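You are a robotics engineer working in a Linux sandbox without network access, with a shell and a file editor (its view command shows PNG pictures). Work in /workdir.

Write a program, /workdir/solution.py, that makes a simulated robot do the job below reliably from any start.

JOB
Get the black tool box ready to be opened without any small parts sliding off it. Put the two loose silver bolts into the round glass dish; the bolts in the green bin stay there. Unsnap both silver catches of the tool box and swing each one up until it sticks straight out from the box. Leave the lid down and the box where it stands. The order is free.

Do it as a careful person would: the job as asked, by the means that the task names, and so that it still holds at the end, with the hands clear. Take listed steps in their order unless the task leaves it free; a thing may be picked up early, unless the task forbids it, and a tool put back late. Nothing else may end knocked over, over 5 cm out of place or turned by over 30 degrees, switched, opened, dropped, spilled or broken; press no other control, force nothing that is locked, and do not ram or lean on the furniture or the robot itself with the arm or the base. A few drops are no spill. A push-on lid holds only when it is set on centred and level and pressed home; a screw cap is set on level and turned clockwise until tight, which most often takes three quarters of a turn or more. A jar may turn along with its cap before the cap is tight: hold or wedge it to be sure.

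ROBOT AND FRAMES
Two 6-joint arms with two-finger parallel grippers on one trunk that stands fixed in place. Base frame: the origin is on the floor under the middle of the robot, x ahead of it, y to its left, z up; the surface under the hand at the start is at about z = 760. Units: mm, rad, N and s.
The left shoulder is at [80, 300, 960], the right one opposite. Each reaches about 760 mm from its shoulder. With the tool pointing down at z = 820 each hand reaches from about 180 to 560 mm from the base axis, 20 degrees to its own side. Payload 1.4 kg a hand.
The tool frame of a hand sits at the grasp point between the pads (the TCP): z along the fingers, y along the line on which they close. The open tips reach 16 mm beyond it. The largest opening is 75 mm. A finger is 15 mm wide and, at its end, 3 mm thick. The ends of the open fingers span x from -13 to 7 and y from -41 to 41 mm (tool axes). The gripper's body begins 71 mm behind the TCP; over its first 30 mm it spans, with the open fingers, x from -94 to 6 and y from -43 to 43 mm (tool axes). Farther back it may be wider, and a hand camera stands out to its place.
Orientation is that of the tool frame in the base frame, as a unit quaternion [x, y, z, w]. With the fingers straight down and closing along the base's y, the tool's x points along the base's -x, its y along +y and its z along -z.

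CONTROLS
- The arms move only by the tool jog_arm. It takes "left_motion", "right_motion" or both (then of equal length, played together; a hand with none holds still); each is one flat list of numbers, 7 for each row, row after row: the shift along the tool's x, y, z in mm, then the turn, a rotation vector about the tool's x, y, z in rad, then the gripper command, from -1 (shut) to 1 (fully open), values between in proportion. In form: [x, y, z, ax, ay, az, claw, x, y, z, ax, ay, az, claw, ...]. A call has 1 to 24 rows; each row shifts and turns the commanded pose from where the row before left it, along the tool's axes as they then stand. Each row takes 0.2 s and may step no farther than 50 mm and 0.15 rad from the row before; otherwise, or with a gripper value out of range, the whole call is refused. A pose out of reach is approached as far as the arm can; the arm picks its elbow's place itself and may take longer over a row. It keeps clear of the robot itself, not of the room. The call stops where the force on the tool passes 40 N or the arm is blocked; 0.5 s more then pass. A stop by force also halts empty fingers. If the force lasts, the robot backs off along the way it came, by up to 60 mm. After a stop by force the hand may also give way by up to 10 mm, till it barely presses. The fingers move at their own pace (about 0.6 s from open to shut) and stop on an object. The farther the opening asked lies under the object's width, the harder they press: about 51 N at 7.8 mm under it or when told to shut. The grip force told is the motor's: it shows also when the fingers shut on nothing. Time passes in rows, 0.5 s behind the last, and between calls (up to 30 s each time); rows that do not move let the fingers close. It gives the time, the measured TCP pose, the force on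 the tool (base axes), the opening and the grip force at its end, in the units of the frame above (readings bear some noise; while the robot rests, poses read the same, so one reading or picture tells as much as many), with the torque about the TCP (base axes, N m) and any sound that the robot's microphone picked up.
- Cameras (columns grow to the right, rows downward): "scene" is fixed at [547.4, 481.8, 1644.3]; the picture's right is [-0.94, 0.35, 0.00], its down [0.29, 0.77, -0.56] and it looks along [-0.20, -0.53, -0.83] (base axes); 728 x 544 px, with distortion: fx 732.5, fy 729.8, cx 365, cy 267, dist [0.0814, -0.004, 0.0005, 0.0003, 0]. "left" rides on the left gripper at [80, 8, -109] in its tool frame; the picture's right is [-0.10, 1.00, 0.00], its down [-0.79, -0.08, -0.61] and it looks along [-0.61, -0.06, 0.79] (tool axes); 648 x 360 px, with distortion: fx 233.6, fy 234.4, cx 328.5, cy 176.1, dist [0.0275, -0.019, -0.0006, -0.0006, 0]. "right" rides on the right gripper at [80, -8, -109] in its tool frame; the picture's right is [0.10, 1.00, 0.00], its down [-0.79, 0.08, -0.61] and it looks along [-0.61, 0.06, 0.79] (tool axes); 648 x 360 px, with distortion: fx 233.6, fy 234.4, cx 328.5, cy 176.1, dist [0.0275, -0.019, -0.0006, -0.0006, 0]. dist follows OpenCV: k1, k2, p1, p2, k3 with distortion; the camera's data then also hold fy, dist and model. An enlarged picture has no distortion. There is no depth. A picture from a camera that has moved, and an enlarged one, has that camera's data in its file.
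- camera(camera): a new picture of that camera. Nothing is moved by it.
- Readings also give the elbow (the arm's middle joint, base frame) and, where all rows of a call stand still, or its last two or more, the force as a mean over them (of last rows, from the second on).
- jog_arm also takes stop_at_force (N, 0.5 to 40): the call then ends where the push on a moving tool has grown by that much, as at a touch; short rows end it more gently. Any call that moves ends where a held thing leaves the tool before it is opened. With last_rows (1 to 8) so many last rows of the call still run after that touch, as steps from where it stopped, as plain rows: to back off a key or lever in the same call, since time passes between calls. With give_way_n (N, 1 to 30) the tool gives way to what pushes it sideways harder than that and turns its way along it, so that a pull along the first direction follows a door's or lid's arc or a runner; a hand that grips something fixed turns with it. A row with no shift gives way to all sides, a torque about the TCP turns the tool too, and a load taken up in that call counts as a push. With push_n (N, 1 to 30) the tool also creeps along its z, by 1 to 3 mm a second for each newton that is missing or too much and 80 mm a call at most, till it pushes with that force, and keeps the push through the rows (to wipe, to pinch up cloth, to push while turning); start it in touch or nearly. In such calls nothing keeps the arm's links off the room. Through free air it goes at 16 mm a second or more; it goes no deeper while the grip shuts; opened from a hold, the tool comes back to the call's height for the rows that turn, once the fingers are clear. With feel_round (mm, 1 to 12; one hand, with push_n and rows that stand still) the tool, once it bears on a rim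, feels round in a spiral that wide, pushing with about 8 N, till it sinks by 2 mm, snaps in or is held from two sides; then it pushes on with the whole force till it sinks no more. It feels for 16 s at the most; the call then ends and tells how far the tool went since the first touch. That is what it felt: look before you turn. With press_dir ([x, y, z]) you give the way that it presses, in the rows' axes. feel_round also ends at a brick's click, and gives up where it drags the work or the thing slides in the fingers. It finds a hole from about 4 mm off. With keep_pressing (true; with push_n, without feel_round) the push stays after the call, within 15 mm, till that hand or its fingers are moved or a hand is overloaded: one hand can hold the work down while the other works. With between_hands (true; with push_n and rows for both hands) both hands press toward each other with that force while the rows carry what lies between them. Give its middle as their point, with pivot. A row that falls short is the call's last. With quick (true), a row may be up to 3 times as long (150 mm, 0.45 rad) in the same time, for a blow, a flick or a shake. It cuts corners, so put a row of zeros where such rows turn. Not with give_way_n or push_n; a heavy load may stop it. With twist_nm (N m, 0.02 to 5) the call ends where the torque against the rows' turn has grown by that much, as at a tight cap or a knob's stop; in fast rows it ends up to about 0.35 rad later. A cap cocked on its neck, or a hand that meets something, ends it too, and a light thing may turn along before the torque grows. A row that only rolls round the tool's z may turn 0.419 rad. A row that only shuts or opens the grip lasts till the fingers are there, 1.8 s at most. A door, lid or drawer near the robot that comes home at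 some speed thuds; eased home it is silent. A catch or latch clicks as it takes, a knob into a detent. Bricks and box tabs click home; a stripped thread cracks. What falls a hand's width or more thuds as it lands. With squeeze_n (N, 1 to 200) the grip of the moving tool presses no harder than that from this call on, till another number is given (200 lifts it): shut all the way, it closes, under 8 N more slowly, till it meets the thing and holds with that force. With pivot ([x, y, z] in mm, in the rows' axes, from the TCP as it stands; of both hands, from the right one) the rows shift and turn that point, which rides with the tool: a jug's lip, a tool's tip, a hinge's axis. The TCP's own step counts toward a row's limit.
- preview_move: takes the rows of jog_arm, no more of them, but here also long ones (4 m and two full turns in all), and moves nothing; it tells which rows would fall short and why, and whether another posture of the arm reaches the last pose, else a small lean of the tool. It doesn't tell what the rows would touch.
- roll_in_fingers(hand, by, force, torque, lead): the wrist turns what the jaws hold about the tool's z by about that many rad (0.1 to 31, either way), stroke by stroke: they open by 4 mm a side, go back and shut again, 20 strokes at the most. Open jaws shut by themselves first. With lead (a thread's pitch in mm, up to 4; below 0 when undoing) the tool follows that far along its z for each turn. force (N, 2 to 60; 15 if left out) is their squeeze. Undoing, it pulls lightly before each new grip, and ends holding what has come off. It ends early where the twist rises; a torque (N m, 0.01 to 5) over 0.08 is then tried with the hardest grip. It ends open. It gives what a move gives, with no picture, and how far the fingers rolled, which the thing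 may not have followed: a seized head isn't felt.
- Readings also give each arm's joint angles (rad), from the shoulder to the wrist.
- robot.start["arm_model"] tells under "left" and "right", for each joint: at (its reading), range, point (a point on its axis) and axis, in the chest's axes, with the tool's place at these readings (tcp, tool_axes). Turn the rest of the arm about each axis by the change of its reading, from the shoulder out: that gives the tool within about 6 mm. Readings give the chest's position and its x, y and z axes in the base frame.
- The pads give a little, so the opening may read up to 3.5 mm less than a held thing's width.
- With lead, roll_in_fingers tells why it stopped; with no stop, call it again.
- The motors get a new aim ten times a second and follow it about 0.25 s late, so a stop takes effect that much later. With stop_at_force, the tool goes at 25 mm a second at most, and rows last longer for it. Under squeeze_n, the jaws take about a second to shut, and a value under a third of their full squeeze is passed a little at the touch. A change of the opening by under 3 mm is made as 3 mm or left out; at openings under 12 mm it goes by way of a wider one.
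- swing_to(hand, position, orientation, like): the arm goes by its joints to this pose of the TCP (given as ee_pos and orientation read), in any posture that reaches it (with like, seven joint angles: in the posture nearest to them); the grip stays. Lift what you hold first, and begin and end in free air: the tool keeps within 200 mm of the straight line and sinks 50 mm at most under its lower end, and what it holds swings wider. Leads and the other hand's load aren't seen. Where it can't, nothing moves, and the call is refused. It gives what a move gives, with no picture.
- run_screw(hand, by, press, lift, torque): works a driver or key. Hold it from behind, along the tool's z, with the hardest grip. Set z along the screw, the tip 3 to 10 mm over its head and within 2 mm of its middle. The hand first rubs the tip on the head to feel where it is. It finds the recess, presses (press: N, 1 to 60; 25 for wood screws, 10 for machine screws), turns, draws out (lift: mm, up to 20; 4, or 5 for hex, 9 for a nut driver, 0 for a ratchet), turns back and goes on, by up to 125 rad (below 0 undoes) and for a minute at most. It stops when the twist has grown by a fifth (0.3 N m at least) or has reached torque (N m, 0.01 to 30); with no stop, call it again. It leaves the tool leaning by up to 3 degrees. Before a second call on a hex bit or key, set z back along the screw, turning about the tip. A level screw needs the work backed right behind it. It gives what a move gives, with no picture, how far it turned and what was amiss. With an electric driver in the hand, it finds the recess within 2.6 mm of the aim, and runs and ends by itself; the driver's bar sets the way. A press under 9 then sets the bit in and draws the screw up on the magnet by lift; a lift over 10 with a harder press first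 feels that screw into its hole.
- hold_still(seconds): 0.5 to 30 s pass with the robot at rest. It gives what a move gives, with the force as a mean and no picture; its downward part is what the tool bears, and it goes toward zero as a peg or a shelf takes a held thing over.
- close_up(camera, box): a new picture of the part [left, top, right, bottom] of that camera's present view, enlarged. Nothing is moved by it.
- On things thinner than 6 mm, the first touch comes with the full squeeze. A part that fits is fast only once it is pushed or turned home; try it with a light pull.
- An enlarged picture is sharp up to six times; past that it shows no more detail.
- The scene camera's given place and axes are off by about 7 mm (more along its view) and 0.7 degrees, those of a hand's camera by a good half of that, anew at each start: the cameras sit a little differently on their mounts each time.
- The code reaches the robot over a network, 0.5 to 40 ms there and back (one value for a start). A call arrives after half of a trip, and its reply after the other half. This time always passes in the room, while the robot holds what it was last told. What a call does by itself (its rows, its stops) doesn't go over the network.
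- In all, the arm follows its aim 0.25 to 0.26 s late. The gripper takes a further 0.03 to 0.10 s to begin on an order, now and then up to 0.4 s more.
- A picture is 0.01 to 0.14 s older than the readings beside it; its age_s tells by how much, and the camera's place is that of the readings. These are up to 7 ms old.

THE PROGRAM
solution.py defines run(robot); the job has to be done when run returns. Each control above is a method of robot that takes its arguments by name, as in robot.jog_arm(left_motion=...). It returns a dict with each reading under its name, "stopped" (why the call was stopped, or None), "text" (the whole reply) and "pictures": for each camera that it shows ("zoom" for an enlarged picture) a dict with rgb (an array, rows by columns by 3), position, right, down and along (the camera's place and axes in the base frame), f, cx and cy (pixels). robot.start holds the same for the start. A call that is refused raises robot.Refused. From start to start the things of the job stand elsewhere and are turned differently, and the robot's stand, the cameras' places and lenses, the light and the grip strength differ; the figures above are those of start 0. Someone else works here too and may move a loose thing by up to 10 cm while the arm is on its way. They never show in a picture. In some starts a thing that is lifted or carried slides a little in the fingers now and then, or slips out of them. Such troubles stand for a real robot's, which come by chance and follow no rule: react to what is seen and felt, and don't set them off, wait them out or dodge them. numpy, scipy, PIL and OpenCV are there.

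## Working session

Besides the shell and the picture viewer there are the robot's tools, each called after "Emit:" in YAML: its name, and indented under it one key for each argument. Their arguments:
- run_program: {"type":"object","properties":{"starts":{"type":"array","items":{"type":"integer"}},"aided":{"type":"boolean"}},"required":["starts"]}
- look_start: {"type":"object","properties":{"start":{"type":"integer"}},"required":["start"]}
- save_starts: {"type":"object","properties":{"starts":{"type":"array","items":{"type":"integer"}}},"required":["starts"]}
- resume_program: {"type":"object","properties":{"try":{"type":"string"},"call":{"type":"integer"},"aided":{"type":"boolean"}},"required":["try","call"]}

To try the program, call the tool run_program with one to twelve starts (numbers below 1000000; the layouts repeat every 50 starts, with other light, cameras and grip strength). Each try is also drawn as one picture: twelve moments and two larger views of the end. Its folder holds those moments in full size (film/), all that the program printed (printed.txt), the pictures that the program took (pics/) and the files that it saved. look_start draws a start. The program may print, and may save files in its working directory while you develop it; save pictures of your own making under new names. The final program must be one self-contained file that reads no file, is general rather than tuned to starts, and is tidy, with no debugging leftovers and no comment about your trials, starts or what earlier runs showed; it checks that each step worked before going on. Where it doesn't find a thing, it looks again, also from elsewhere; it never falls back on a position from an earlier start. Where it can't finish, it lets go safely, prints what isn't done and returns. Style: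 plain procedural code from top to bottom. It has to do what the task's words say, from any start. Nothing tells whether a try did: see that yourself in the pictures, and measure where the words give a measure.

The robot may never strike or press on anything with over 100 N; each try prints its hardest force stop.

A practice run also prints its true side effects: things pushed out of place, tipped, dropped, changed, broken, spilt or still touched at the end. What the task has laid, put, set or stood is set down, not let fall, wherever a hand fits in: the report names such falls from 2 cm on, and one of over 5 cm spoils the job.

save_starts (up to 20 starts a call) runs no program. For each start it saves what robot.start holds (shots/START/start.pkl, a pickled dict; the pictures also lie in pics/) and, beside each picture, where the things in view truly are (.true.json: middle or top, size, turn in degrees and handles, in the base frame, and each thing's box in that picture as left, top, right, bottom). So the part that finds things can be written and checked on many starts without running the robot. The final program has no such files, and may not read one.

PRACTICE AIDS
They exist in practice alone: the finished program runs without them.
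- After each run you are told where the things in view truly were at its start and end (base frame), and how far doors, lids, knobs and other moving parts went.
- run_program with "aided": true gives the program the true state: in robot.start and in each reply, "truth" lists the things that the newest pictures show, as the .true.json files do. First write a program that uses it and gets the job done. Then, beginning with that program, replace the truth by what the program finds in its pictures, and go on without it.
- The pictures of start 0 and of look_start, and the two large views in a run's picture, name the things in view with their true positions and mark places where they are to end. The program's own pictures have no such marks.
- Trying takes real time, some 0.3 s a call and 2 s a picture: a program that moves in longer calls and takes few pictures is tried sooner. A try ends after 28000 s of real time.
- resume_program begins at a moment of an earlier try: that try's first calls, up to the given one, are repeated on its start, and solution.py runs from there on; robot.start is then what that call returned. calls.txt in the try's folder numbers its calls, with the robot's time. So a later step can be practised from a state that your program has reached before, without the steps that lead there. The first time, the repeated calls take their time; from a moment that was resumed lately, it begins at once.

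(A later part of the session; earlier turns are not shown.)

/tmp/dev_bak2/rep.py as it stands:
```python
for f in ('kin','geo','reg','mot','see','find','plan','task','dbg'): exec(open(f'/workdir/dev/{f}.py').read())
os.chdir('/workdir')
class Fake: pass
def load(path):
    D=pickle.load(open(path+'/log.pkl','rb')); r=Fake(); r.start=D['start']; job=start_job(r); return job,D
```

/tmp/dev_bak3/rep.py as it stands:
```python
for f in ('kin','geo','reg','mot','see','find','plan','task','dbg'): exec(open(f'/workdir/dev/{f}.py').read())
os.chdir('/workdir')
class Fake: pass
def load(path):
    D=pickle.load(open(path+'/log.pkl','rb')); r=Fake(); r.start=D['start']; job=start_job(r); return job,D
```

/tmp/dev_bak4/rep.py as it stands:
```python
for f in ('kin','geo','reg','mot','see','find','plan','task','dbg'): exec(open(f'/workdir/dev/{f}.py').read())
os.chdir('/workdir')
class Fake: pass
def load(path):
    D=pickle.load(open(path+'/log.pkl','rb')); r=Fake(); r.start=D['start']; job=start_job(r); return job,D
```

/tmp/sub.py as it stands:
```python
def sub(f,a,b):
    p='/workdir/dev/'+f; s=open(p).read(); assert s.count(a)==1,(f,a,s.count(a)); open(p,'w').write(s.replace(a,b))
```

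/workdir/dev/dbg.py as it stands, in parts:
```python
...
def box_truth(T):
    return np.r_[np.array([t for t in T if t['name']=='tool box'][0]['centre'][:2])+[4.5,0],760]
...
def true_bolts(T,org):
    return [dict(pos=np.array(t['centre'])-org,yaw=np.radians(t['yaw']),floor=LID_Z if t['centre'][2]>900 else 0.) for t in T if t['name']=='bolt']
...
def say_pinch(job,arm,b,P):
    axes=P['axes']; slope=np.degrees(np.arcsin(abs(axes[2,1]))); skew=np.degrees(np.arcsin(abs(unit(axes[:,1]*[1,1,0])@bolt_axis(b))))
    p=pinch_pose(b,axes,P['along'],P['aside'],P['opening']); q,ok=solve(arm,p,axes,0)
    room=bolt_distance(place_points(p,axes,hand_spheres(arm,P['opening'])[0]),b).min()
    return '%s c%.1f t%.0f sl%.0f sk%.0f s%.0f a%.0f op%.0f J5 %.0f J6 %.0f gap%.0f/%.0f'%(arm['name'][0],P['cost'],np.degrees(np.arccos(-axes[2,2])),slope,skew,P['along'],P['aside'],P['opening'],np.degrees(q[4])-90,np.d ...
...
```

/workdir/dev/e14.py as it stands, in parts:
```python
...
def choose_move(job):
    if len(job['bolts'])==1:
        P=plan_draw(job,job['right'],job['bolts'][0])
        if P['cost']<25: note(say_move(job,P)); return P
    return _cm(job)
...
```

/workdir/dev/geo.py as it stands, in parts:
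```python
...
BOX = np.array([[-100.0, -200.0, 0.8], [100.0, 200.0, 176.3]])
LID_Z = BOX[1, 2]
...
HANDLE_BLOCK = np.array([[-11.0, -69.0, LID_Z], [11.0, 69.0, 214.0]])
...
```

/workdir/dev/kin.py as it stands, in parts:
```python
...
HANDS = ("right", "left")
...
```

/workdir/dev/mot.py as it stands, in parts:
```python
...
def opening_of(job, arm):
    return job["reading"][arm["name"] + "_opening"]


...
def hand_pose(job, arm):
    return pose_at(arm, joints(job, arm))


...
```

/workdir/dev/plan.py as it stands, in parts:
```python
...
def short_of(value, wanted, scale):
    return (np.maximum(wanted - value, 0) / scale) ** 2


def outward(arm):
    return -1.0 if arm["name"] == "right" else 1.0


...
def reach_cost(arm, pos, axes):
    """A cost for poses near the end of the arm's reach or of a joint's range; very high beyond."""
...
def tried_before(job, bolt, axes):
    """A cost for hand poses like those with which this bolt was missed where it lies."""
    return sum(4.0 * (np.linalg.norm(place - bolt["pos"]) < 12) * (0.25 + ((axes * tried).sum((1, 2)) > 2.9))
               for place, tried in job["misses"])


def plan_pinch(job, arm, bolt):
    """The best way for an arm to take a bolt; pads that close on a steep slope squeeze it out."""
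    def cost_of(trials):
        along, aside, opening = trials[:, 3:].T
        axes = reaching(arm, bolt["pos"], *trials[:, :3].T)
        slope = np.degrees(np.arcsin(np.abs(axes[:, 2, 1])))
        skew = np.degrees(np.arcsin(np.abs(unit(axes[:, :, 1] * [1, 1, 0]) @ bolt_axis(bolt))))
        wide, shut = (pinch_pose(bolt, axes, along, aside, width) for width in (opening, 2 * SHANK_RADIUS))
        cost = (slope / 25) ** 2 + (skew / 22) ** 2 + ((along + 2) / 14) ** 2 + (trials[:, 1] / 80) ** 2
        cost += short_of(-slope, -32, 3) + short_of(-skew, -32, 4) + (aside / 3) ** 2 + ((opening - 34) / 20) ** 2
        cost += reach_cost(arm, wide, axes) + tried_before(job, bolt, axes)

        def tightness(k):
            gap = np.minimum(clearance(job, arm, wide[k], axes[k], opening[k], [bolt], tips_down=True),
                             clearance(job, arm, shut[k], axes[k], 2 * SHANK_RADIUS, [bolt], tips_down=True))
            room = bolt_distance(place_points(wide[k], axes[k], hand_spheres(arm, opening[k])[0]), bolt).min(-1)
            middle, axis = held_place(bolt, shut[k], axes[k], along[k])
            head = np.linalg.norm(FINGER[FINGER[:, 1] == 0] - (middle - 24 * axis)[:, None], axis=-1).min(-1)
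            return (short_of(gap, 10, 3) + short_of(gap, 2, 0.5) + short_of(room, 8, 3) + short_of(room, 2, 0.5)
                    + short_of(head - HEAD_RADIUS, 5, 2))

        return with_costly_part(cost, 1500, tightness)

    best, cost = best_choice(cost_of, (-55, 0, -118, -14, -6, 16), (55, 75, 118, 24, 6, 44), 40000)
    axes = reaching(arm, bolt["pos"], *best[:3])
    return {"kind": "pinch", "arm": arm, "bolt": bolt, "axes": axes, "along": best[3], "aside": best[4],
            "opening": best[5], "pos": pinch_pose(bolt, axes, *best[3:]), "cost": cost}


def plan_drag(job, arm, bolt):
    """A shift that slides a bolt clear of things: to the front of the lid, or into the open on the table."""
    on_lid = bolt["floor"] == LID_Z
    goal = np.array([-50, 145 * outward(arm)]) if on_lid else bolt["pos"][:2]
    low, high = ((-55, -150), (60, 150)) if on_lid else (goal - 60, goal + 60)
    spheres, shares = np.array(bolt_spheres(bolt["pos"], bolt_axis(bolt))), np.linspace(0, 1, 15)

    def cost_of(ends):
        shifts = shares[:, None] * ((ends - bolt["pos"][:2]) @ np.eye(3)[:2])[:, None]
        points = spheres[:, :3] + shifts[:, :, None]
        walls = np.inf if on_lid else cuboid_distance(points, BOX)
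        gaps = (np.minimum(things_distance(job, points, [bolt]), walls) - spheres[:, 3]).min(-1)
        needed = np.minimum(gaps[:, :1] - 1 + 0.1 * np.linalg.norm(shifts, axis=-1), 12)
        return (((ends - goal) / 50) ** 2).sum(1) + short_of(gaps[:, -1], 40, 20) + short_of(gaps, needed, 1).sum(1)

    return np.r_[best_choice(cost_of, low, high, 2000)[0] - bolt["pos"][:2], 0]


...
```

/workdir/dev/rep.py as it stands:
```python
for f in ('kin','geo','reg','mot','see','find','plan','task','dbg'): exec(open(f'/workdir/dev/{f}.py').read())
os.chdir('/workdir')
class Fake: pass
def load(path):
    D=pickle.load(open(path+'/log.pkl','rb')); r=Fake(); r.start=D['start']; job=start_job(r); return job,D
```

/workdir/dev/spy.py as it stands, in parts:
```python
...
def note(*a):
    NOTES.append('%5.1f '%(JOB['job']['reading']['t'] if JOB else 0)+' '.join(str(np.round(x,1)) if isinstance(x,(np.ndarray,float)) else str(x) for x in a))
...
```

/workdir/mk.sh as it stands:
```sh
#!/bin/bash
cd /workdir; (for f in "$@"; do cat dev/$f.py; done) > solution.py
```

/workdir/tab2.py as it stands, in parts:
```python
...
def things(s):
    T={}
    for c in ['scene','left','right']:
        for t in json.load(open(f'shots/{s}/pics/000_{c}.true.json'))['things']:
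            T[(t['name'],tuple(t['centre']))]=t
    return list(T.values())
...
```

View /tmp/m.png

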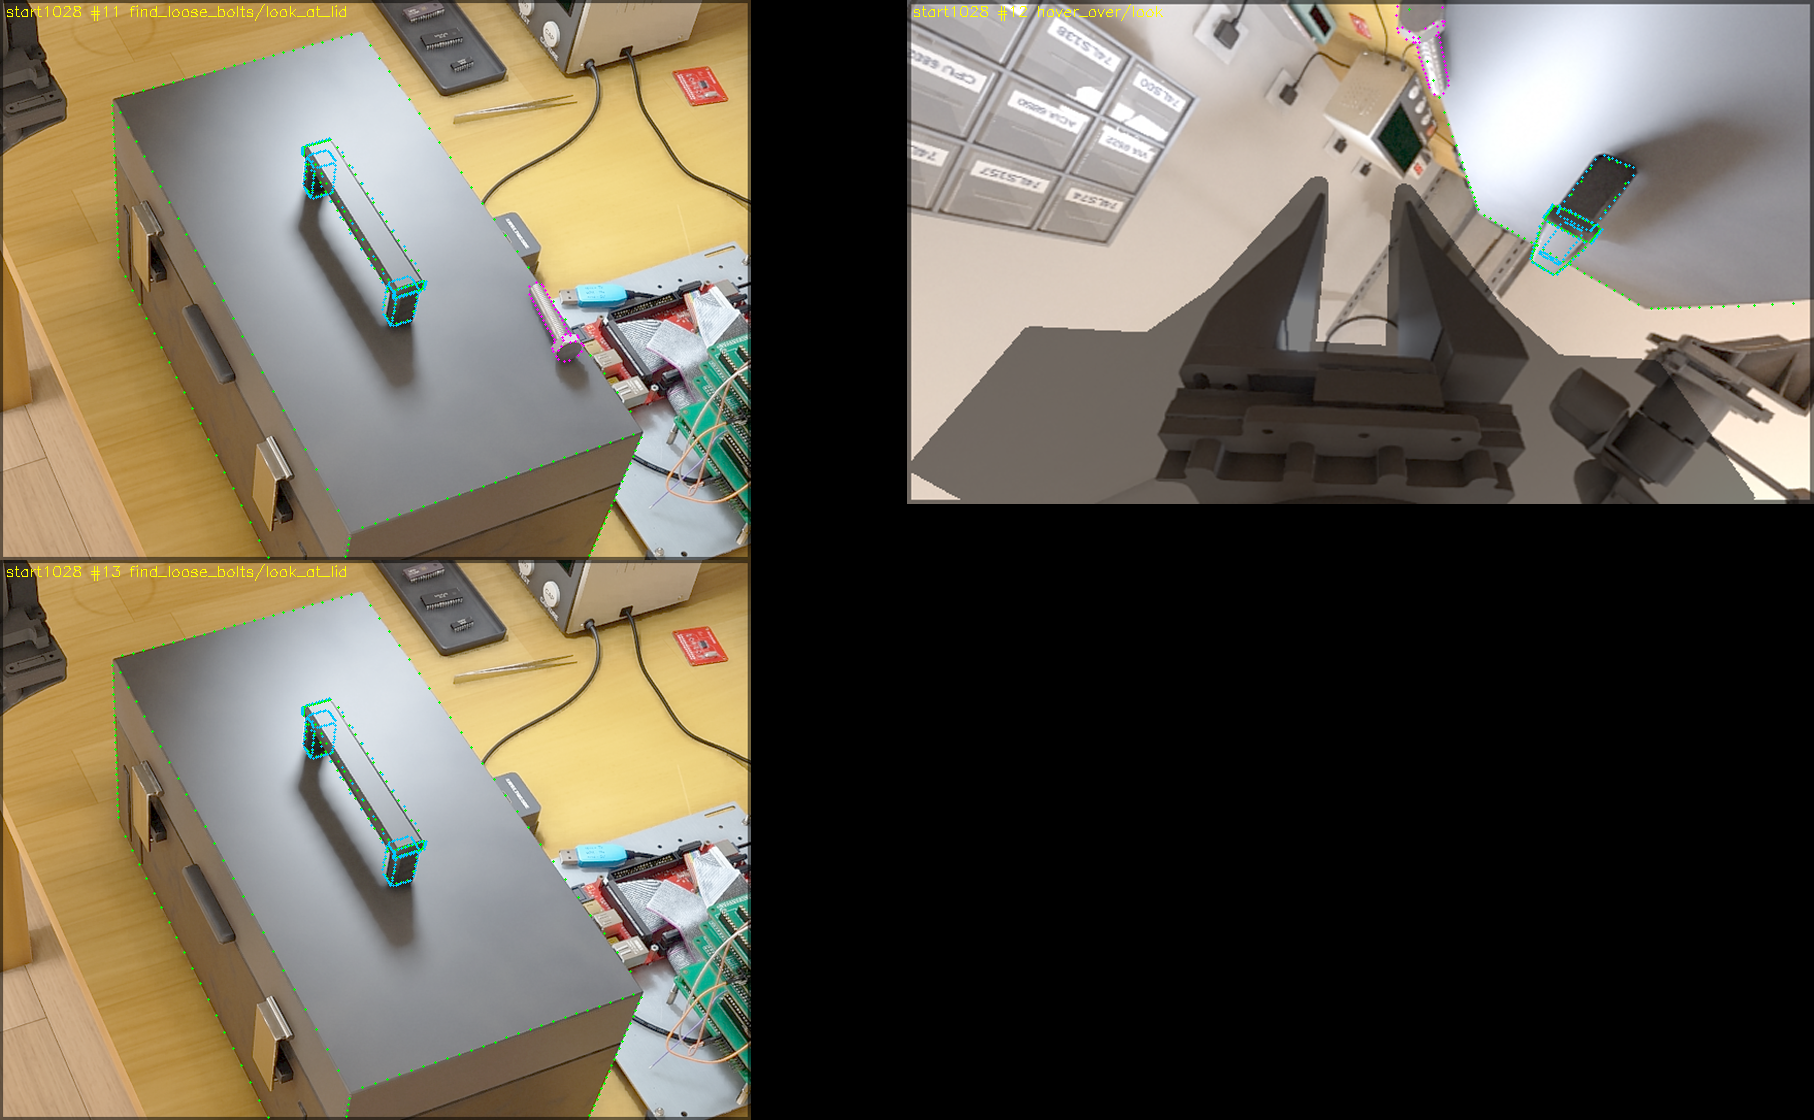

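```bash
cd /workdir; cat dev/e14.py; cat > dev/e15.py <<'E'
# experiment: watch the bolt during a pinch (aided), no catches
_play=play
def play(job,arm,path,openings=None):
    r=_play(job,arm,path,openings)
    if STACK and STACK[-1] in('take_bolt','rake_bolt'):
        rr=job['robot'].close_up(camera='scene',box=[300,100,560,360])
        org=box_truth(job['robot'].start['truth'])
        note('watch',hand_pose(job,arm)[0],opening_of(job,arm),[(b['pos'].round(1).tolist(),round(np.degrees(b['yaw']))) for b in true_bolts(rr['truth'],org)])
    return r
def open_catch(job,arm): pass
def search_bolt(job,arm): return []
E
./mk.sh kin geo reg mot see find plan task dbg spy e15
```

```text
_cm=choose_move
def choose_move(job):
    if len(job['bolts'])==1:
        P=plan_draw(job,job['right'],job['bolts'][0])
        if P['cost']<25: note(say_move(job,P)); return P
    return _cm(job)
def open_catch(job,arm): pass
```

Emit:
run_program:
  starts: [1028,1078,1128,1178]
  aided: true

```text
start 1028: the program ran to its end; ended at 153 s after 121 calls; force stops 0; side effects: none; picture: runs/032_start1028/film.png
truly, at the start (base frame, mm): bolt middle [718.0, -55.0, 945.0], turned 80.0 degrees; glass dish middle [589.0, -382.0, 772.0], turned -159.0 degrees; bolt middle [582.0, -109.0, 945.0], turned 47.0 degrees; right tool box catch middle [519.0, -62.0, 870.0], turned to -0.0 degrees (shut 0.0, open 100.0); left tool box catch middle [519.0, 162.0, 870.0], turned to -0.0 degrees (shut 0.0, open 100.0); tool box lid middle [629.0, 50.0, 925.0], turned to -0.0 degrees (shut 0.0, open 105.0); tool box middle [625.0, 50.0, 820.0], turned -90.0 degrees; debug probe middle [728.0, -304.0, 764.0], turned -90.0 degrees; cream debug wire middle [786.0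, -219.0, 782.0]; green debug wire middle [790.0, -222.0, 785.0]; blue debug wire middle [789.0, -220.0, 780.0]; purple debug wire middle [792.0, -222.0, 778.0]; orange jumper wire middle [809.0, -149.0, 849.0]
truly, at the end (base frame, mm): bolt middle [601.0, -387.0, 773.0], turned 32.0 degrees; glass dish middle [590.0, -382.0, 772.0], turned -159.0 degrees; bolt middle [588.0, -368.0, 773.0], turned 23.0 degrees; right tool box catch middle [519.0, -62.0, 870.0], turned to -0.0 degrees (shut 0.0, open 100.0); left tool box catch middle [519.0, 162.0, 870.0], turned to -0.0 degrees (shut 0.0, open 100.0); tool box lid middle [629.0, 50.0, 925.0], turned to -0.0 degrees (shut 0.0, open 105.0)
truly, parts that move: right tool box catch turns from 0 (shut) to 100 (open) degrees: -0 at the start, -0 to -0 on the way, -0 at the end; left tool box catch turns from 0 (shut) to 100 (open) degrees: -0 at the start, -0 to -0 on the way, -0 at the end; tool box lid turns from 0 (shut) to 105 (open) degrees: -0 at the start, -0 to -0 on the way, -0 at the end

start 1078: the program ran to its end; ended at 162 s after 125 calls; force stops 0; side effects: none; picture: runs/032_start1078/film.png
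truly, at the start (base frame, mm): bolt middle [718.0, -55.0, 945.0], turned 80.0 degrees; glass dish middle [589.0, -382.0, 772.0], turned -159.0 degrees; bolt middle [582.0, -109.0, 945.0], turned 47.0 degrees; right tool box catch middle [519.0, -62.0, 870.0], turned to -0.0 degrees (shut 0.0, open 100.0); left tool box catch middle [519.0, 162.0, 870.0], turned to -0.0 degrees (shut 0.0, open 100.0); tool box lid middle [629.0, 50.0, 925.0], turned to -0.0 degrees (shut 0.0, open 105.0); tool box middle [625.0, 50.0, 820.0], turned -90.0 degrees; debug probe middle [728.0, -304.0, 764.0], turned -90.0 degrees; cream debug wire middle [786.0, -219.0, 782.0]; green debug wire middle [790.0, -222.0, 785.0]; blue debug wire middle [789.0, -220.0, 780.0]; purple debug wire middle [792.0, -222.0, 778.0]; orange jumper wire middle [809.0, -149.0, 849.0]
truly, at the end (base frame, mm): bolt middle [586.0, -367.0, 770.0], turned 33.0 degrees; glass dish middle [589.0, -382.0, 772.0], turned -159.0 degrees; bolt middle [600.0, -383.0, 773.0], turned 39.0 degrees; right tool box catch middle [519.0, -62.0, 870.0], turned to -0.0 degrees (shut 0.0, open 100.0); left tool box catch middle [519.0, 162.0, 870.0], turned to -0.0 degrees (shut 0.0, open 100.0); tool box lid middle [629.0, 50.0, 925.0], turned to -0.0 degrees (shut 0.0, open 105.0)
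truly, parts that move: right tool box catch turns from 0 (shut) to 100 (open) degrees: -0 at the start, -0 to -0 on the way, -0 at the end; left tool box catch turns from 0 (shut) to 100 (open) degrees: -0 at the start, -0 to -0 on the way, -0 at the end; tool box lid turns from 0 (shut) to 105 (open) degrees: -0 at the start, -0 to -0 on the way, -0 at the end

start 1128: the program ran to its end; ended at 152 s after 116 calls; force stops 0; side effects: none; picture: runs/032_start1128/film.png
truly, at the start (base frame, mm): bolt middle [718.0, -55.0, 945.0], turned 80.0 degrees; glass dish middle [589.0, -382.0, 772.0], turned -159.0 degrees; bolt middle [582.0, -109.0, 945.0], turned 47.0 degrees; right tool box catch middle [519.0, -62.0, 870.0], turned to -0.0 degrees (shut 0.0, open 100.0); left tool box catch middle [519.0, 162.0, 870.0], turned to -0.0 degrees (shut 0.0, open 100.0); tool box lid middle [629.0, 50.0, 925.0], turned to -0.0 degrees (shut 0.0, open 105.0); debug probe middle [728.0, -304.0, 764.0], turned -90.0 degrees; tool box middle [625.0, 50.0, 820.0], turned -90.0 degrees; cream debug wire middle [786.0, -219.0, 782.0]; green debug wire middle [790.0, -222.0, 785.0]; blue debug wire middle [789.0, -220.0, 780.0]; purple debug wire middle [792.0, -222.0, 778.0]; orange jumper wire middle [809.0, -149.0, 849.0]
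truly, at the end (base frame, mm): bolt middle [604.0, -389.0, 770.0], turned 50.0 degrees; glass dish middle [590.0, -382.0, 772.0], turned -160.0 degrees; bolt middle [592.0, -373.0, 773.0], turned 39.0 degrees; right tool box catch middle [519.0, -62.0, 870.0], turned to -0.0 degrees (shut 0.0, open 100.0); left tool box catch middle [519.0, 162.0, 870.0], turned to -0.0 degrees (shut 0.0, open 100.0); tool box lid middle [629.0, 50.0, 925.0], turned to -0.0 degrees (shut 0.0, open 105.0)
truly, parts that move: right tool box catch turns from 0 (shut) to 100 (open) degrees: -0 at the start, -0 to -0 on the way, -0 at the end; left tool box catch turns from 0 (shut) to 100 (open) degrees: -0 at the start, -0 to -0 on the way, -0 at the end; tool box lid turns from 0 (shut) to 105 (open) degrees: -0 at the start, -0 to -0 on the way, -0 at the end

start 1178: the program ran to its end; ended at 119 s after 93 calls; force stops 0; side effects: bin of bolts bolt1 was dropped, not set down; picture: runs/032_start1178/film.png
truly, at the start (base frame, mm): bolt middle [718.0, -55.0, 945.0], turned 80.0 degrees; glass dish middle [589.0, -382.0, 772.0], turned -159.0 degrees; bolt middle [582.0, -109.0, 945.0], turned 47.0 degrees; right tool box catch middle [519.0, -62.0, 870.0], turned to -0.0 degrees (shut 0.0, open 100.0); left tool box catch middle [519.0, 162.0, 870.0], turned to -0.0 degrees (shut 0.0, open 100.0); tool box lid middle [629.0, 50.0, 925.0], turned to -0.0 degrees (shut 0.0, open 105.0); tool box middle [625.0, 50.0, 820.0], turned -90.0 degrees; debug probe middle [728.0, -304.0, 764.0], turned -90.0 degrees; cream debug wire middle [786.0, -219.0, 782.0]; green debug wire middle [790.0, -222.0, 785.0]; blue debug wire middle [789.0, -220.0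, 780.0]; orange jumper wire middle [809.0, -149.0, 849.0]
truly, at the end (base frame, mm): bolt middle [755.0, -53.0, 765.0], turned 132.0 degrees; glass dish middle [589.0, -382.0, 772.0], turned -159.0 degrees; bolt middle [600.0, -392.0, 773.0], turned 21.0 degrees; right tool box catch middle [519.0, -62.0, 870.0], turned to -0.0 degrees (shut 0.0, open 100.0); left tool box catch middle [519.0, 162.0, 870.0], turned to -0.0 degrees (shut 0.0, open 100.0); tool box lid middle [629.0, 50.0, 925.0], turned to -0.0 degrees (shut 0.0, open 105.0)
truly, parts that move: right tool box catch turns from 0 (shut) to 100 (open) degrees: -0 at the start, -0 to -0 on the way, -0 at the end; left tool box catch turns from 0 (shut) to 100 (open) degrees: -0 at the start, -0 to -0 on the way, -0 at the end; tool box lid turns from 0 (shut) to 105 (open) degrees: -0 at the start, -0 to -0 on the way, -0 at the end
Not done: the dish holds 1 of the two bolts
```

```bash
cd /workdir; for s in 1028 1078 1128 1178; do echo == $s; grep -v "dish\|down" runs/032_start$s/notes.txt | awk '/pinch/{n++} {a[NR]=$0; if($2=="pinch")last=NR} END{for(i=last;i<=NR;i++)print a[i]}' | cut -c1-170; done
```

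```text
== 1028
110.5 pinch r c0.2 t36 sl1 sk0 s1 a0 op33 J5 -4 J6 -14 gap49/12
118.0 refit #29 [-0.9  1.1 -0.3] 0.79
122.9 watch [ -43.2 -143.8  191.5] 33.5 [([-36.5, -142.0, 185.0], 31), ([-42.5, -418.0, 13.0], 22)]
124.7 watch [ -42.3 -142.6  190.9] 13.6 [([-36.5, -141.0, 185.0], 31), ([-42.5, -418.0, 13.0], 22)]
125.4 watch [ -42.3 -142.6  190.9] 13.6 [([-36.5, -141.0, 185.0], 31), ([-42.5, -418.0, 13.0], 22)]
126.4 watch [ -42.  -142.4  191.4] 8.1 [([-37.5, -139.0, 185.0], 31), ([-42.5, -418.0, 13.0], 22)]
127.9 watch [ -57.7 -148.7  225.8] 8.1 [([-54.5, -146.0, 218.0], 31), ([-42.5, -418.0, 13.0], 22)]
127.9 take True 8.1
== 1078
118.0 pinch r c0.3 t37 sl5 sk3 s1 a0 op33 J5 3 J6 4 gap47/11
125.4 refit #29 [-0.8  0.8 -0.8] 0.81
130.5 watch [ -33.1 -138.4  209.5] 33.2 [([-32.5, -137.0, 182.0], 15), ([-29.5, -433.0, 13.0], 38)]
132.4 watch [ -35.3 -140.8  192.2] 14.3 [([-32.5, -137.0, 182.0], 15), ([-29.5, -433.0, 13.0], 38)]
133.1 watch [ -35.3 -140.8  191.1] 14.3 [([-32.5, -137.0, 182.0], 15), ([-29.5, -433.0, 13.0], 38)]
134.1 watch [ -35.4 -140.7  191.1] 8.5 [([-32.5, -136.0, 182.0], 18), ([-29.5, -433.0, 13.0], 38)]
135.7 watch [ -51.3 -148.   222.3] 8.5 [([-44.5, -141.0, 226.0], 18), ([-29.5, -433.0, 13.0], 38)]
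135.7 take True 8.5
== 1128
107.6 pinch r c0.3 t37 sl0 sk1 s1 a0 op34 J5 -2 J6 -9 gap48/12
115.0 refit #29 [-1.   1.1 -0.5] 0.79
120.8 watch [ -36.7 -138.9  189.6] 34.3 [([-33.5, -136.0, 182.0], 33), ([-37.5, -424.0, 13.0], 39)]
122.6 watch [ -35.9 -137.5  190.7] 14.3 [([-33.5, -136.0, 182.0], 33), ([-37.5, -424.0, 13.0], 39)]
123.3 watch [ -36.3 -137.6  190. ] 14.3 [([-33.5, -136.0, 182.0], 33), ([-37.5, -424.0, 13.0], 39)]
124.3 watch [ -35.7 -137.5  190.5] 8.4 [([-34.5, -134.0, 182.0], 32), ([-37.5, -424.0, 13.0], 39)]
125.8 watch [ -51.1 -143.9  229.1] 8.4 [([-43.5, -138.0, 242.0], 32), ([-37.5, -424.0, 13.0], 39)]
125.8 take True 8.4
== 1178
 72.5 pinch r c3.6 t65 sl31 sk21 s4 a-1 op34 J5 -21 J6 -51 gap18/8
 80.2 refit #17 [-0.5 -0.6 -1.7] 0.63
 85.6 watch [  80.  -108.2  199.8] 33.5 [([88.5, -105.0, 185.0], 80), ([-29.5, -442.0, 13.0], 21)]
 87.1 watch [  80.6 -108.4  194.7] 14.6 [([90.5, -106.0, 185.0], 77), ([-29.5, -442.0, 13.0], 21)]
 87.8 watch [  80.6 -108.4  194.7] 14.6 [([90.5, -106.0, 185.0], 77), ([-29.5, -442.0, 13.0], 21)]
 88.8 watch [  81.9 -105.7  196.1] 0.0 [([125.5, -103.0, 5.0], 132), ([-29.5, -442.0, 13.0], 21)]
 89.7 watch [  83.1 -107.7  196.3] 34.1 [([125.5, -103.0, 5.0], 132), ([-29.5, -442.0, 13.0], 21)]
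 91.2 watch [  76.  -109.8  226.8] 34.1 [([125.5, -103.0, 5.0], 132), ([-29.5, -442.0, 13.0], 21)]
 91.2 take False 34.1
 95.7 bolts find_loose_bolts #24 
```

```bash
cd /workdir; for s in 1028 1078 1128; do echo == $s; grep -v "dish\|down" runs/032_start$s/notes.txt | awk '$1>60 && $1<108' | cut -c1-150; done
```

```text
== 1028
 65.9 refit #15 [-0.1 -0.6 -1.2] 0.74
 71.2 watch [  80.  -107.   203.1] 33.5 [([88.5, -105.0, 185.0], 80), ([-42.5, -418.0, 13.0], 22)]
 72.7 watch [  78.9 -105.6  194.3] 14.3 [([88.5, -105.0, 185.0], 80), ([-42.5, -418.0, 13.0], 22)]
 73.5 watch [  78.7 -105.7  191.6] 14.3 [([88.5, -105.0, 185.0], 80), ([-42.5, -418.0, 13.0], 22)]
 74.4 watch [  81.3 -104.5  196.3] 0.0 [([90.5, -106.0, 184.0], 37), ([-42.5, -418.0, 13.0], 22)]
 75.4 watch [  81.8 -106.2  195.2] 34.1 [([90.5, -106.0, 184.0], 37), ([-42.5, -418.0, 13.0], 22)]
 76.9 watch [  77.1 -107.3  225.9] 34.1 [([90.5, -106.0, 184.0], 37), ([-42.5, -418.0, 13.0], 22)]
 76.9 take False 34.1
 81.3 bolts find_loose_bolts #22 [89 -106 y38 c0.13 s0.96]
 81.3 RAKE rr c6.0 t55 op3 gap22 to [ -50. -145.]
 92.1 refit #23 [0.6 0.5 0.5] 0.72
 98.0 watch [  85.  -109.4  197.3] 3.1 [([90.5, -106.0, 184.0], 37), ([-42.5, -418.0, 13.0], 22)]
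 98.8 watch [  84.7 -107.8  196.8] 3.1 [([90.5, -106.0, 184.0], 37), ([-42.5, -418.0, 13.0], 22)]
104.8 watch [ -47.8 -144.9  196.5] 3.1 [([-33.5, -141.0, 185.0], 31), ([-42.5, -418.0, 13.0], 22)]
106.4 watch [ -51.4 -145.9  227.3] 3.1 [([-36.5, -142.0, 185.0], 31), ([-42.5, -418.0, 13.0], 22)]
== 1078
 63.9 bolts find_loose_bolts #14 [88 -105 y82 c0.07 s1.17] [-9 -23 y270 c0.13 s0.43]
 63.9 pinch r c3.5 t65 sl30 sk21 s5 a-1 op32 J5 -23 J6 -51 gap18/8
 72.1 refit #15 [-1.1 -0.1 -1.5] 0.76
 76.7 watch [  78.2 -106.7  200.4] 32.6 [([88.5, -105.0, 185.0], 80), ([-29.5, -433.0, 13.0], 38)]
 78.3 watch [  78.2 -106.   191.9] 13.8 [([88.5, -105.0, 185.0], 80), ([-29.5, -433.0, 13.0], 38)]
 79.1 watch [  78.2 -106.   191.9] 13.8 [([88.5, -105.0, 185.0], 80), ([-29.5, -433.0, 13.0], 38)]
 80.1 watch [  81.4 -105.   197.5] 0.0 [([96.5, -114.0, 183.0], -7), ([-29.5, -433.0, 13.0], 38)]
 81.5 watch [  86.3 -103.6  205. ] 32.0 [([92.5, -107.0, 190.0], 2), ([-29.5, -433.0, 13.0], 38)]
 83.1 watch [  73.9 -108.2  224.3] 32.0 [([89.5, -109.0, 182.0], 15), ([-29.5, -433.0, 13.0], 38)]
 83.1 take False 32.0
 87.6 bolts find_loose_bolts #22 [91 -112 y8 c0.13 s0.87] [-9 -37 y271 c0.17 s0.46]
 87.6 RAKE rr c6.0 t56 op0 gap20 to [ -50. -145.]
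 99.4 look unplaced hover_over (np.int64(17), np.int64(27), np.float64(0.30770214788870864))
 99.4 refit #23 [ 0.1  1.2 -0.4] 0.81
105.2 watch [  85.8 -112.9  193.9] 0.0 [([89.5, -109.0, 182.0], 15), ([-29.5, -433.0, 13.0], 38)]
106.0 watch [  86.1 -112.8  192.7] 0.0 [([89.5, -109.0, 182.0], 15), ([-29.5, -433.0, 13.0], 38)]
== 1128
 65.7 refit #15 [-0.8  0.1 -0.7] 0.77
 70.4 watch [  77.2 -104.6  200.2] 33.2 [([88.5, -105.0, 185.0], 80), ([-37.5, -424.0, 13.0], 39)]
 72.1 watch [  76.5 -105.2  190.9] 14.3 [([88.5, -105.0, 185.0], 80), ([-37.5, -424.0, 13.0], 39)]
 72.9 watch [  76.7 -105.1  191. ] 14.3 [([88.5, -105.0, 185.0], 80), ([-37.5, -424.0, 13.0], 39)]
 73.8 watch [  79.5 -103.6  196. ] 0.0 [([92.5, -105.0, 183.0], 25), ([-37.5, -424.0, 13.0], 39)]
 74.8 watch [  79.2 -103.7  196.4] 34.0 [([84.5, -99.0, 182.0], 34), ([-37.5, -424.0, 13.0], 39)]
 76.3 watch [  70.7 -106.2  216.4] 34.0 [([84.5, -99.0, 182.0], 37), ([-37.5, -424.0, 13.0], 39)]
 76.3 take False 34.0
 80.7 bolts find_loose_bolts #22 [85 -101 y34 c0.10 s0.96]
 80.7 RAKE rr c6.0 t55 op0 gap24 to [ -50. -145.]
 91.2 refit #23 [ 0.4 -0.3  0.5] 0.67
 95.5 watch [  81.8 -100.8  197.4] 0.0 [([84.5, -99.0, 182.0], 37), ([-37.5, -424.0, 13.0], 39)]
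 96.3 watch [  82.1 -100.4  197.6] 0.0 [([84.5, -99.0, 182.0], 37), ([-37.5, -424.0, 13.0], 39)]
101.6 watch [ -46.6 -143.3  196.2] 0.0 [([-31.5, -136.0, 182.0], 33), ([-37.5, -424.0, 13.0], 39)]
103.3 watch [ -49.8 -143.1  231.1] 0.0 [([-33.5, -136.0, 182.0], 33), ([-37.5, -424.0, 13.0], 39)]
107.6 bolts find_loose_bolts #28 [-33 -139 y28 c0.12 s1.09]
107.6 pinch r c0.3 t37 sl0 sk1 s1 a0 op34 J5 -2 J6 -9 gap48/12
```

```bash
cd /workdir; cat > /tmp/t61.py <<'E'
import glob,re
R=[]
for f in sorted(glob.glob('runs/*/notes.txt')):
    last=None
    for l in open(f):
        w=l.split()
        if len(w)<2: continue
        if w[1]=='pinch': last=l
        elif w[1]=='take' and last:
            m=re.search(r'pinch (\w) c(\S+) t(\S+) sl(\S+) sk(\S+) s(\S+) a(\S+) op(\S+)',last)
            if m: R.append((float(m[4]),float(m[5]),float(m[3]),float(m[2]),m[6],m[1],w[2],f[5:18]))
            last=None
print(len(R),sum(r[6]=='True' for r in R))
for r in sorted(R):
    if r[0]>=15 or r[6]!='True' or r[1]>15: print('sl%.0f sk%.0f t%.0f c%.1f s%s %s %s %s'%r)
E
python3 /tmp/t61.py
```

```text
194 142
sl0 sk26 t75 c24.6 s24 r False 031_start1029
sl1 sk0 t40 c0.3 s1 r False 031_start1029
sl12 sk8 t51 c0.9 s-0 r False 025_start2153
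sl12 sk8 t51 c0.9 s0 r False 030_start2453
sl13 sk7 t51 c0.8 s1 r False 025_start1003
sl14 sk26 t52 c4.5 s14 r True 018_start25/n
sl15 sk1 t16 c0.4 s-0 r True 023_start2206
sl15 sk3 t49 c1.0 s4 r True 023_start3357
sl15 sk12 t52 c1.1 s-1 r True 025_start2402
sl16 sk2 t52 c1.5 s8 r True 032_start1178
sl16 sk3 t18 c0.5 s-0 r False 023_start1221
sl16 sk3 t37 c0.6 s-1 r True 024_start923/
sl17 sk13 t53 c1.3 s-1 r True 024_start923/
sl18 sk0 t54 c3.4 s15 r True 025_start2153
sl19 sk7 t50 c1.3 s4 r True 031_start1038
sl19 sk9 t49 c1.2 s-0 r True 023_start9963
sl19 sk28 t74 c3.2 s-1 r True 025_start2305
sl20 sk9 t49 c1.2 s-0 r True 016_start2/no
sl20 sk28 t72 c3.1 s-2 r True 018_start5/no
sl21 sk2 t52 c1.5 s4 r True 023_start4408
sl21 sk6 t40 c1.0 s-2 r True 031_start1036
sl21 sk7 t45 c1.2 s0 r True 022_start324/
sl22 sk5 t34 c1.1 s-1 r True 018_start24/n
sl22 sk8 t44 c1.2 s-1 r True 025_start1824
sl23 sk12 t55 c1.7 s1 r True 031_start1038
sl24 sk7 t26 c1.2 s2 r True 025_start1919
sl24 sk10 t52 c1.7 s1 r True 023_start8812
sl25 sk7 t56 c1.9 s4 r False 023_start1221
sl26 sk2 t27 c1.2 s-3 r True 022_start369/
sl26 sk10 t37 c4.1 s1 r True 031_start1035
sl26 sk38 t56 c11.5 s-1 r False 023_start1221
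sl27 sk13 t52 c2.0 s1 r True 025_start2000
sl28 sk5 t36 c1.5 s-2 r True 024_start517/
sl28 sk5 t38 c1.5 s-1 r True 023_start1221
sl28 sk8 t59 c2.4 s5 r True 022_start172/
sl28 sk12 t56 c2.8 s-1 r True 030_start2203
sl28 sk21 t56 c3.8 s1 r False 023_start1221
sl29 sk12 t52 c2.7 s-0 r True 023_start1101
sl30 sk4 t34 c1.7 s-4 r True 030_start1824
sl30 sk12 t48 c2.1 s-2 r True 031_start1039
sl30 sk17 t52 c2.5 s-1 r True 030_start2453
sl30 sk21 t65 c3.5 s5 r False 032_start1078
sl30 sk21 t65 c3.5 s6 r False 032_start1128
sl30 sk24 t56 c9.3 s-1 r False 023_start1221
sl30 sk24 t65 c3.6 s4 r False 031_start1028
sl31 sk11 t51 c3.9 s0 r True 030_start2403
sl31 sk15 t52 c2.5 s-1 r True 022_start284/
sl31 sk15 t53 c2.5 s0 r True 025_start1734
sl31 sk21 t65 c3.5 s4 r False 032_start1028
sl31 sk21 t65 c3.6 s4 r False 032_start1178
sl31 sk27 t63 c3.9 s2 r True 031_start1029
sl32 sk6 t58 c2.6 s3 r False 023_start1221
sl32 sk22 t63 c3.9 s2 r True 030_start1003
sl33 sk1 t59 c7.9 s5 r False 023_start1221
sl33 sk11 t54 c3.4 s0 r True 030_start2353
sl34 sk6 t59 c11.6 s3 r False 023_start1221
sl34 sk32 t59 c5.3 s-2 r False 023_start1221
sl35 sk3 t60 c5.8 s5 r False 023_start1221
sl35 sk32 t73 c5.5 s6 r False 018_start22/n
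sl36 sk26 t57 c9.4 s-4 r False 023_start1221
sl36 sk28 t57 c15.6 s-5 r False 023_start1221
sl37 sk5 t44 c2.6 s-3 r True 018_start34/n
sl38 sk12 t63 c17.0 s2 r False 018_start32/n
sl40 sk7 t64 c14.7 s7 r True 018_start32/n
sl40 sk7 t74 c10.7 s11 r False 018_start22/n
sl40 sk24 t75 c43.6 s-14 r True 018_start22/n
sl40 sk45 t75 c9.9 s-1 r False 018_start26/n
sl41 sk16 t60 c21.1 s-6 r False 023_start1221
sl45 sk28 t60 c6.6 s7 r False 018_start24/n
sl48 sk10 t50 c5.3 s9 r False 018_start24/n
sl50 sk18 t64 c10.6 s-2 r False 018_start24/n
sl52 sk16 t64 c6.8 s7 r False 018_start26/n
sl53 sk14 t65 c9.1 s6 r False 018_start34/n
sl53 sk25 t66 c34.5 s1 r False 018_start34/n
sl53 sk27 t66 c47.9 s2 r False 018_start34/n
sl53 sk28 t65 c41.8 s1 r False 018_start34/n
sl54 sk1 t67 c28.1 s-2 r False 018_start34/n
sl54 sk15 t62 c75.7 s14 r False 018_start3/no
sl54 sk17 t62 c72.2 s13 r False 018_start3/no
sl54 sk24 t67 c37.2 s1 r False 018_start34/n
sl54 sk29 t66 c52.4 s3 r False 018_start34/n
sl55 sk1 t67 c19.7 s-2 r False 018_start34/n
sl55 sk7 t61 c68.7 s17 r False 018_start3/no
sl55 sk9 t62 c69.8 s21 r False 018_start3/no
sl55 sk19 t67 c58.9 s2 r False 018_start34/n
sl55 sk21 t67 c53.9 s1 r False 018_start34/n
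sl55 sk30 t66 c56.0 s2 r False 018_start34/n
sl56 sk0 t56 c90.4 s-2 r False 018_start3/no
sl56 sk2 t56 c87.3 s-3 r False 018_start3/no
sl56 sk5 t62 c90.0 s24 r False 018_start3/no
sl56 sk34 t73 c81.1 s23 r False 018_start3/no
sl57 sk1 t62 c73.6 s19 r False 018_start3/no
sl57 sk3 t57 c88.9 s4 r False 018_start3/no
```

```bash
cd /workdir; cat tab2.py | head -40; cat /tmp/t55.py; ls /tmp/t*.py | tr '\n' ' '
```

```text
import json,glob,pickle,os,numpy as np
def things(s):
    T={}
    for c in ['scene','left','right']:
        for t in json.load(open(f'shots/{s}/pics/000_{c}.true.json'))['things']:
            T[(t['name'],tuple(t['centre']))]=t
    return list(T.values())
if __name__=='__main__':
  names=set()
  for s in sorted(int(x) for x in os.listdir('shots')):
    T=things(s)
    names|={t['name'] for t in T}
    box=[t for t in T if t['name']=='tool box'][0]
    dish=[t for t in T if t['name']=='glass dish']
    pr=[t for t in T if t['name']=='debug probe']
    o=f"{s:2d} box {box['centre'][:2]} {box['yaw']} "
    for t in T:
        if t['name']=='bolt':
            c=np.array(t['centre']); dr=np.hypot(c[0]-60,c[1]+300); dl=np.hypot(c[0]-60,c[1]-300)
            az=np.degrees(np.arctan2(c[1]+300,c[0]-60))
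            o+=f"| rel {c[0]-box['centre'][0]:4.0f} {c[1]-box['centre'][1]:4.0f} z{c[2]:.0f} yaw {t['yaw']:4.0f} R {dr:3.0f} L {dl:3.0f} {'***' if min(dr,dl)>680 else '   '}"
    if dish: c=dish[0]['centre']; o+=f"| dish {c[:2]} R {np.hypot(c[0]-60,c[1]+300):.0f}"
    if pr: o+=f" probe {np.array(pr[0]['centre'][:2])-box['centre'][:2]}"
    print(o)
  print(names)
exec(open('/workdir/dev/rep.py').read())
from multiprocessing import Pool
job,D=load('runs/014_start7')
def one(a):
    box,p,yaw=a
    b=dict(pos=np.r_[p,LID_Z+7],yaw=np.radians(yaw),floor=LID_Z); job['bolts']=[b]
    for h in HANDS: job[h]['x'][:]=0; job[h]['x'][:3]=np.r_[box,760]
    try: P=choose_move(job); return '%s%s%3.0f'%(P['arm']['name'][0],P['kind'][0].upper(),P['cost'])
    except Stuck: return '  ---'
if __name__=='__main__':
  with Pool(int(sys.argv[1])) as pool:
    for box in [(679.5,0),(679.5,100)]:
        print(box)
        for x in (45,65,80):
            for yaw in (-58,20,100,170):
                print('x',x,'yaw %4d'%yaw,' | '.join(pool.map(one,[(box,(x,y),yaw) for y in (-80,-55,-30,-5,20)])),flush=True)
/tmp/t.py /tmp/t1.py /tmp/t10.py /tmp/t11.py /tmp/t12.py /tmp/t13.py /tmp/t14.py /tmp/t15.py /tmp/t16.py /tmp/t17.py /tmp/t2.py /tmp/t20.py /tmp/t21.py /tmp/t22.py /tmp/t23.py /tmp/t24.py /tmp/t25.py /tmp/t26.py /tmp/t27.py /tmp/t28.py /tmp/t29.py /tmp/t3.py /tmp/t30.py /tmp/t4.py /tmp/t40.py /tmp/t41.py /tmp/t42.py /tmp/t43.py /tmp/t44.py /tmp/t45.py /tmp/t5.py /tmp/t50.py /tmp/t51.py /tmp/t52.py /tmp/t53.py /tmp/t54.py /tmp/t55.py /tmp/t6.py /tmp/t60.py /tmp/t61.py /tmp/t7.py /tmp/t8.py /tmp/t9.py 
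```

```bash
cd /workdir; python3 - <<'E'
exec(open('/tmp/sub.py').read())
sub('plan.py','''    """The best way for an arm to take a bolt; pads that close on a steep slope squeeze it out."""
    def cost_of(trials):
''','''    """The best way for an arm to take a bolt; pads that close on a steep slope or askew squeeze it out."""
    # Less is risked with a bolt that would fall off the lid if it were squeezed out.
    to_edge = (BOX[1] - np.abs(bolt["pos"]))[:2].min() if bolt["floor"] == LID_Z else np.inf
    safe_angle = np.interp(to_edge, (20, 45), (20, 34))

    def cost_of(trials):
''')
sub('plan.py','''        cost += reach_cost(arm, wide, axes) + tried_before(job, bolt, axes)
''','''        cost += short_of(safe_angle, slope + skew / 2, 4) + reach_cost(arm, wide, axes) + tried_before(job, bolt, axes)
''')
sub('plan.py','''    goal = np.array([-50, 145 * outward(arm)]) if on_lid else bolt["pos"][:2]
''','''    past_handle = bolt["pos"][1] * outward(arm) < HANDLE_BLOCK[0, 1]
    goal = np.array([-50, bolt["pos"][1] if past_handle else 145 * outward(arm)]) if on_lid else bolt["pos"][:2]
''')
E
cat dev/rep.py | head -30
cat > /tmp/t62.py <<'E'
exec(open('/workdir/dev/rep.py').read())
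sys.path.insert(0,'/workdir')
from tab2 import things
from multiprocessing import Pool
job,D=load('runs/014_start7')
def one(s):
    T=things(s); org=box_truth(T); B=true_bolts(T,org); o='%2d box %s '%(s,org[:2])
    for h in HANDS: job[h]['x'][:]=0; job[h]['x'][:3]=org
    job['bolts']=B
    while job['bolts']:
        try: P=choose_move(job)
        except Stuck: o+=' STUCK'; break
        b=P['bolt']; o+='| (%4.0f %4.0f y%4.0f) %s%s %4.1f'%(*b['pos'][:2],np.degrees(b['yaw']),P['arm']['name'][0],P['kind'][0].upper(),P['cost'])
        if P['kind']=='pinch': o+=' '+' '.join(say_pinch(job,P['arm'],b,P).split()[2:5])
        job['bolts']=[x for x in job['bolts'] if x is not b]
    return o
if __name__=='__main__':
  with Pool(2) as pool:
    for o in pool.imap(one,range(40)): print(o,flush=True)
E
./mk.sh kin geo reg mot see find plan task dbg spy; time OMP_NUM_THREADS=1 OPENBLAS_NUM_THREADS=1 python3 /tmp/t62.py
```

```text
for f in ('kin','geo','reg','mot','see','find','plan','task','dbg'): exec(open(f'/workdir/dev/{f}.py').read())
os.chdir('/workdir')
class Fake: pass
def load(path):
    D=pickle.load(open(path+'/log.pkl','rb')); r=Fake(); r.start=D['start']; job=start_job(r); return job,D
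 0 box [579.5 100. ] | ( -28 -117 y  89) rP  0.4 t35 sl11 sk2| (  40  -47 y-141) rR  5.1
 1 box [629.5 100. ] | ( -52  -32 y-124) rP  0.4 t47 sl1 sk1| (  44 -185 y 164) rP  0.7 t50 sl12 sk3
 2 box [679.5  50. ] | ( -16 -103 y-122) rP  0.6 t53 sl4 sk6| ( -78 -100 y 124) rP  1.4 t53 sl13 sk16
 3 box [679.5   0. ] | ( -68   12 y -96) rP  0.9 t51 sl14 sk7| (  56   -3 y -58) rD  8.0
 4 box [579.5   0. ] | (  58 -166 y  42) rP  0.4 t38 sl6 sk3| (  22  -80 y -85) rP  1.2 t23 sl23 sk0
 5 box [679.5 100. ] | (  58 -124 y-139) rP  0.9 t73 sl1 sk3| ( -22 -100 y -66) rP  3.2 t75 sl21 sk27
 6 box [579.5   0. ] | ( -66   -6 y 130) rP  0.4 t15 sl14 sk2| (   4 -105 y 157) rP  0.4 t32 sl10 sk2
 7 box [629.5   0. ] | ( -78 -172 y   3) rP  0.1 t20 sl1 sk0| (  44 -107 y -11) rP  1.1 t48 sl16 sk6
 8 box [629.5  50. ] | ( -56 -165 y-145) rP  0.2 t35 sl0 sk0| (  50  -89 y  -7) rP  2.1 t53 sl26 sk2
 9 box [579.5   0. ] | (  32 -168 y -59) rP  0.6 t36 sl15 sk5| (  52  -69 y 173) rP  0.7 t42 sl11 sk6
10 box [629.5  50. ] | ( -32 -142 y-105) rP  0.4 t45 sl3 sk2| ( -48  -32 y  -7) rP  0.6 t42 sl10 sk4
11 box [629.5  50. ] | ( -14 -103 y 136) rP  0.9 t55 sl9 sk10| ( -26  -30 y -98) rR  5.6
12 box [629.5 100. ] | ( -84 -148 y 105) rP  0.5 t33 sl13 sk3| (  38 -163 y 135) rP  1.7 t53 sl25 sk10
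13 box [629.5 100. ] | ( -54  -71 y  73) rP  0.7 t42 sl10 sk6| ( -12 -174 y -77) rP  1.3 t55 sl16 sk15
14 box [679.5  50. ] | (  12 -176 y-129) rP  0.5 t55 sl4 sk3| ( -44  -93 y  59) rP  0.9 t46 sl13 sk4
15 box [579.5  50. ] | ( -70 -165 y  81) rP  0.1 t19 sl3 sk1| (   2 -160 y  24) rP  0.2 t30 sl0 sk1
16 box [679.5  50. ] | ( -84 -176 y -96) rP  0.5 t43 sl8 sk4| (  22 -104 y  61) rP  2.5 t56 sl29 sk7
17 box [579.5 100. ] | ( -86  -70 y -96) rP  0.2 t33 sl2 sk1| (  16 -120 y 112) rP  1.5 t39 sl27 sk6
18 box [579.5  50. ] | ( -42  -51 y  71) rP  0.3 t32 sl7 sk1| (  20 -156 y 127) rP  0.7 t46 sl12 sk6
19 box [629.5 100. ] | ( -48 -109 y -66) rP  1.3 t27 sl27 sk4| (  68  -69 y 138) rR  5.1
20 box [629.5   0. ] | ( -70  -89 y -84) rP  0.3 t14 sl13 sk0| (  -4 -111 y  12) rP  0.4 t38 sl4 sk1
21 box [579.5   0. ] | (   2 -157 y -20) rP  0.2 t28 sl4 sk2| ( -42  -21 y-112) rP  0.3 t37 sl4 sk1
22 box [679.5 100. ] | ( -60 -171 y  62) rP  0.6 t42 sl10 sk2| (  78  -87 y  31) rR  5.7
23 box [629.5  50. ] | ( -72 -171 y 145) rP  0.3 t33 sl1 sk1| ( -16  -99 y -78) rP  1.2 t57 sl16 sk12
24 box [579.5 100. ] | ( -58  -41 y-136) rP  0.3 t36 sl0 sk1| (  58  -33 y -51) rR  5.1
25 box [579.5   0. ] | ( -16  -98 y  40) rP  0.2 t30 sl1 sk1| (  52  -33 y  59) rP  4.2 t51 sl16 sk24
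26 box [679.5 100. ] | ( -70  -77 y-151) rP  0.4 t46 sl1 sk1| (  60 -122 y 131) rR  5.1
27 box [579.5  50. ] | ( -56 -160 y-177) rP  0.2 t32 sl0 sk0| ( -40  -34 y-109) rP  0.4 t39 sl5 sk2
28 box [629.5  50. ] | ( -48 -159 y  47) rP  0.2 t31 sl3 sk1| (  88 -105 y  80) rR  5.0
29 box [629.5  50. ] | ( -52  -73 y-134) rP  0.3 t38 sl1 sk0| (  62  -83 y 100) rR  5.0
30 box [629.5   0. ] | ( -56  -98 y  62) rP  0.2 t31 sl5 sk0| (  24 -104 y-133) rP  0.4 t46 sl4 sk1
31 box [629.5  50. ] | ( -76 -182 y-153) rP  0.2 t33 sl1 sk1| ( -64  -34 y -90) rP  0.5 t48 sl8 sk3
32 box [629.5 100. ] | ( -52  -72 y 168) rP  0.4 t48 sl3 sk4| (  64  -82 y  46) rR  5.0
33 box [579.5   0. ] | ( -72  -15 y -46) rP  0.3 t24 sl12 sk3| (  16 -139 y  76) rP  0.4 t34 sl10 sk2
34 box [679.5  50. ] | ( -20 -142 y -68) rP  2.6 t57 sl24 sk21| (  50  -81 y  -9) rR  5.0
35 box [579.5 100. ] | ( -66  -56 y  98) rP  0.5 t36 sl11 sk4| (  -4  -87 y 158) rP  4.7 t75 sl2 sk21
36 box [629.5 100. ] | ( -32 -125 y -95) rP  0.5 t53 sl6 sk4| ( -82  -64 y 104) rP  0.9 t43 sl17 sk6
37 box [629.5   0. ] | ( -46  -52 y -41) rP  0.7 t39 sl15 sk4| (  66  -32 y 171) rR  5.3
38 box [679.5  50. ] | ( -40  -87 y  75) rP  1.1 t47 sl17 sk7| (  22 -167 y 141) rP  1.8 t54 sl19 sk16
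39 box [579.5  50. ] | ( -72  -78 y -31) rP  0.2 t27 sl6 sk0| (  70 -152 y  99) rP  2.3 t54 sl16 sk20
real	1m59.649s
user	3m39.609s
sys	0m12.116s
```

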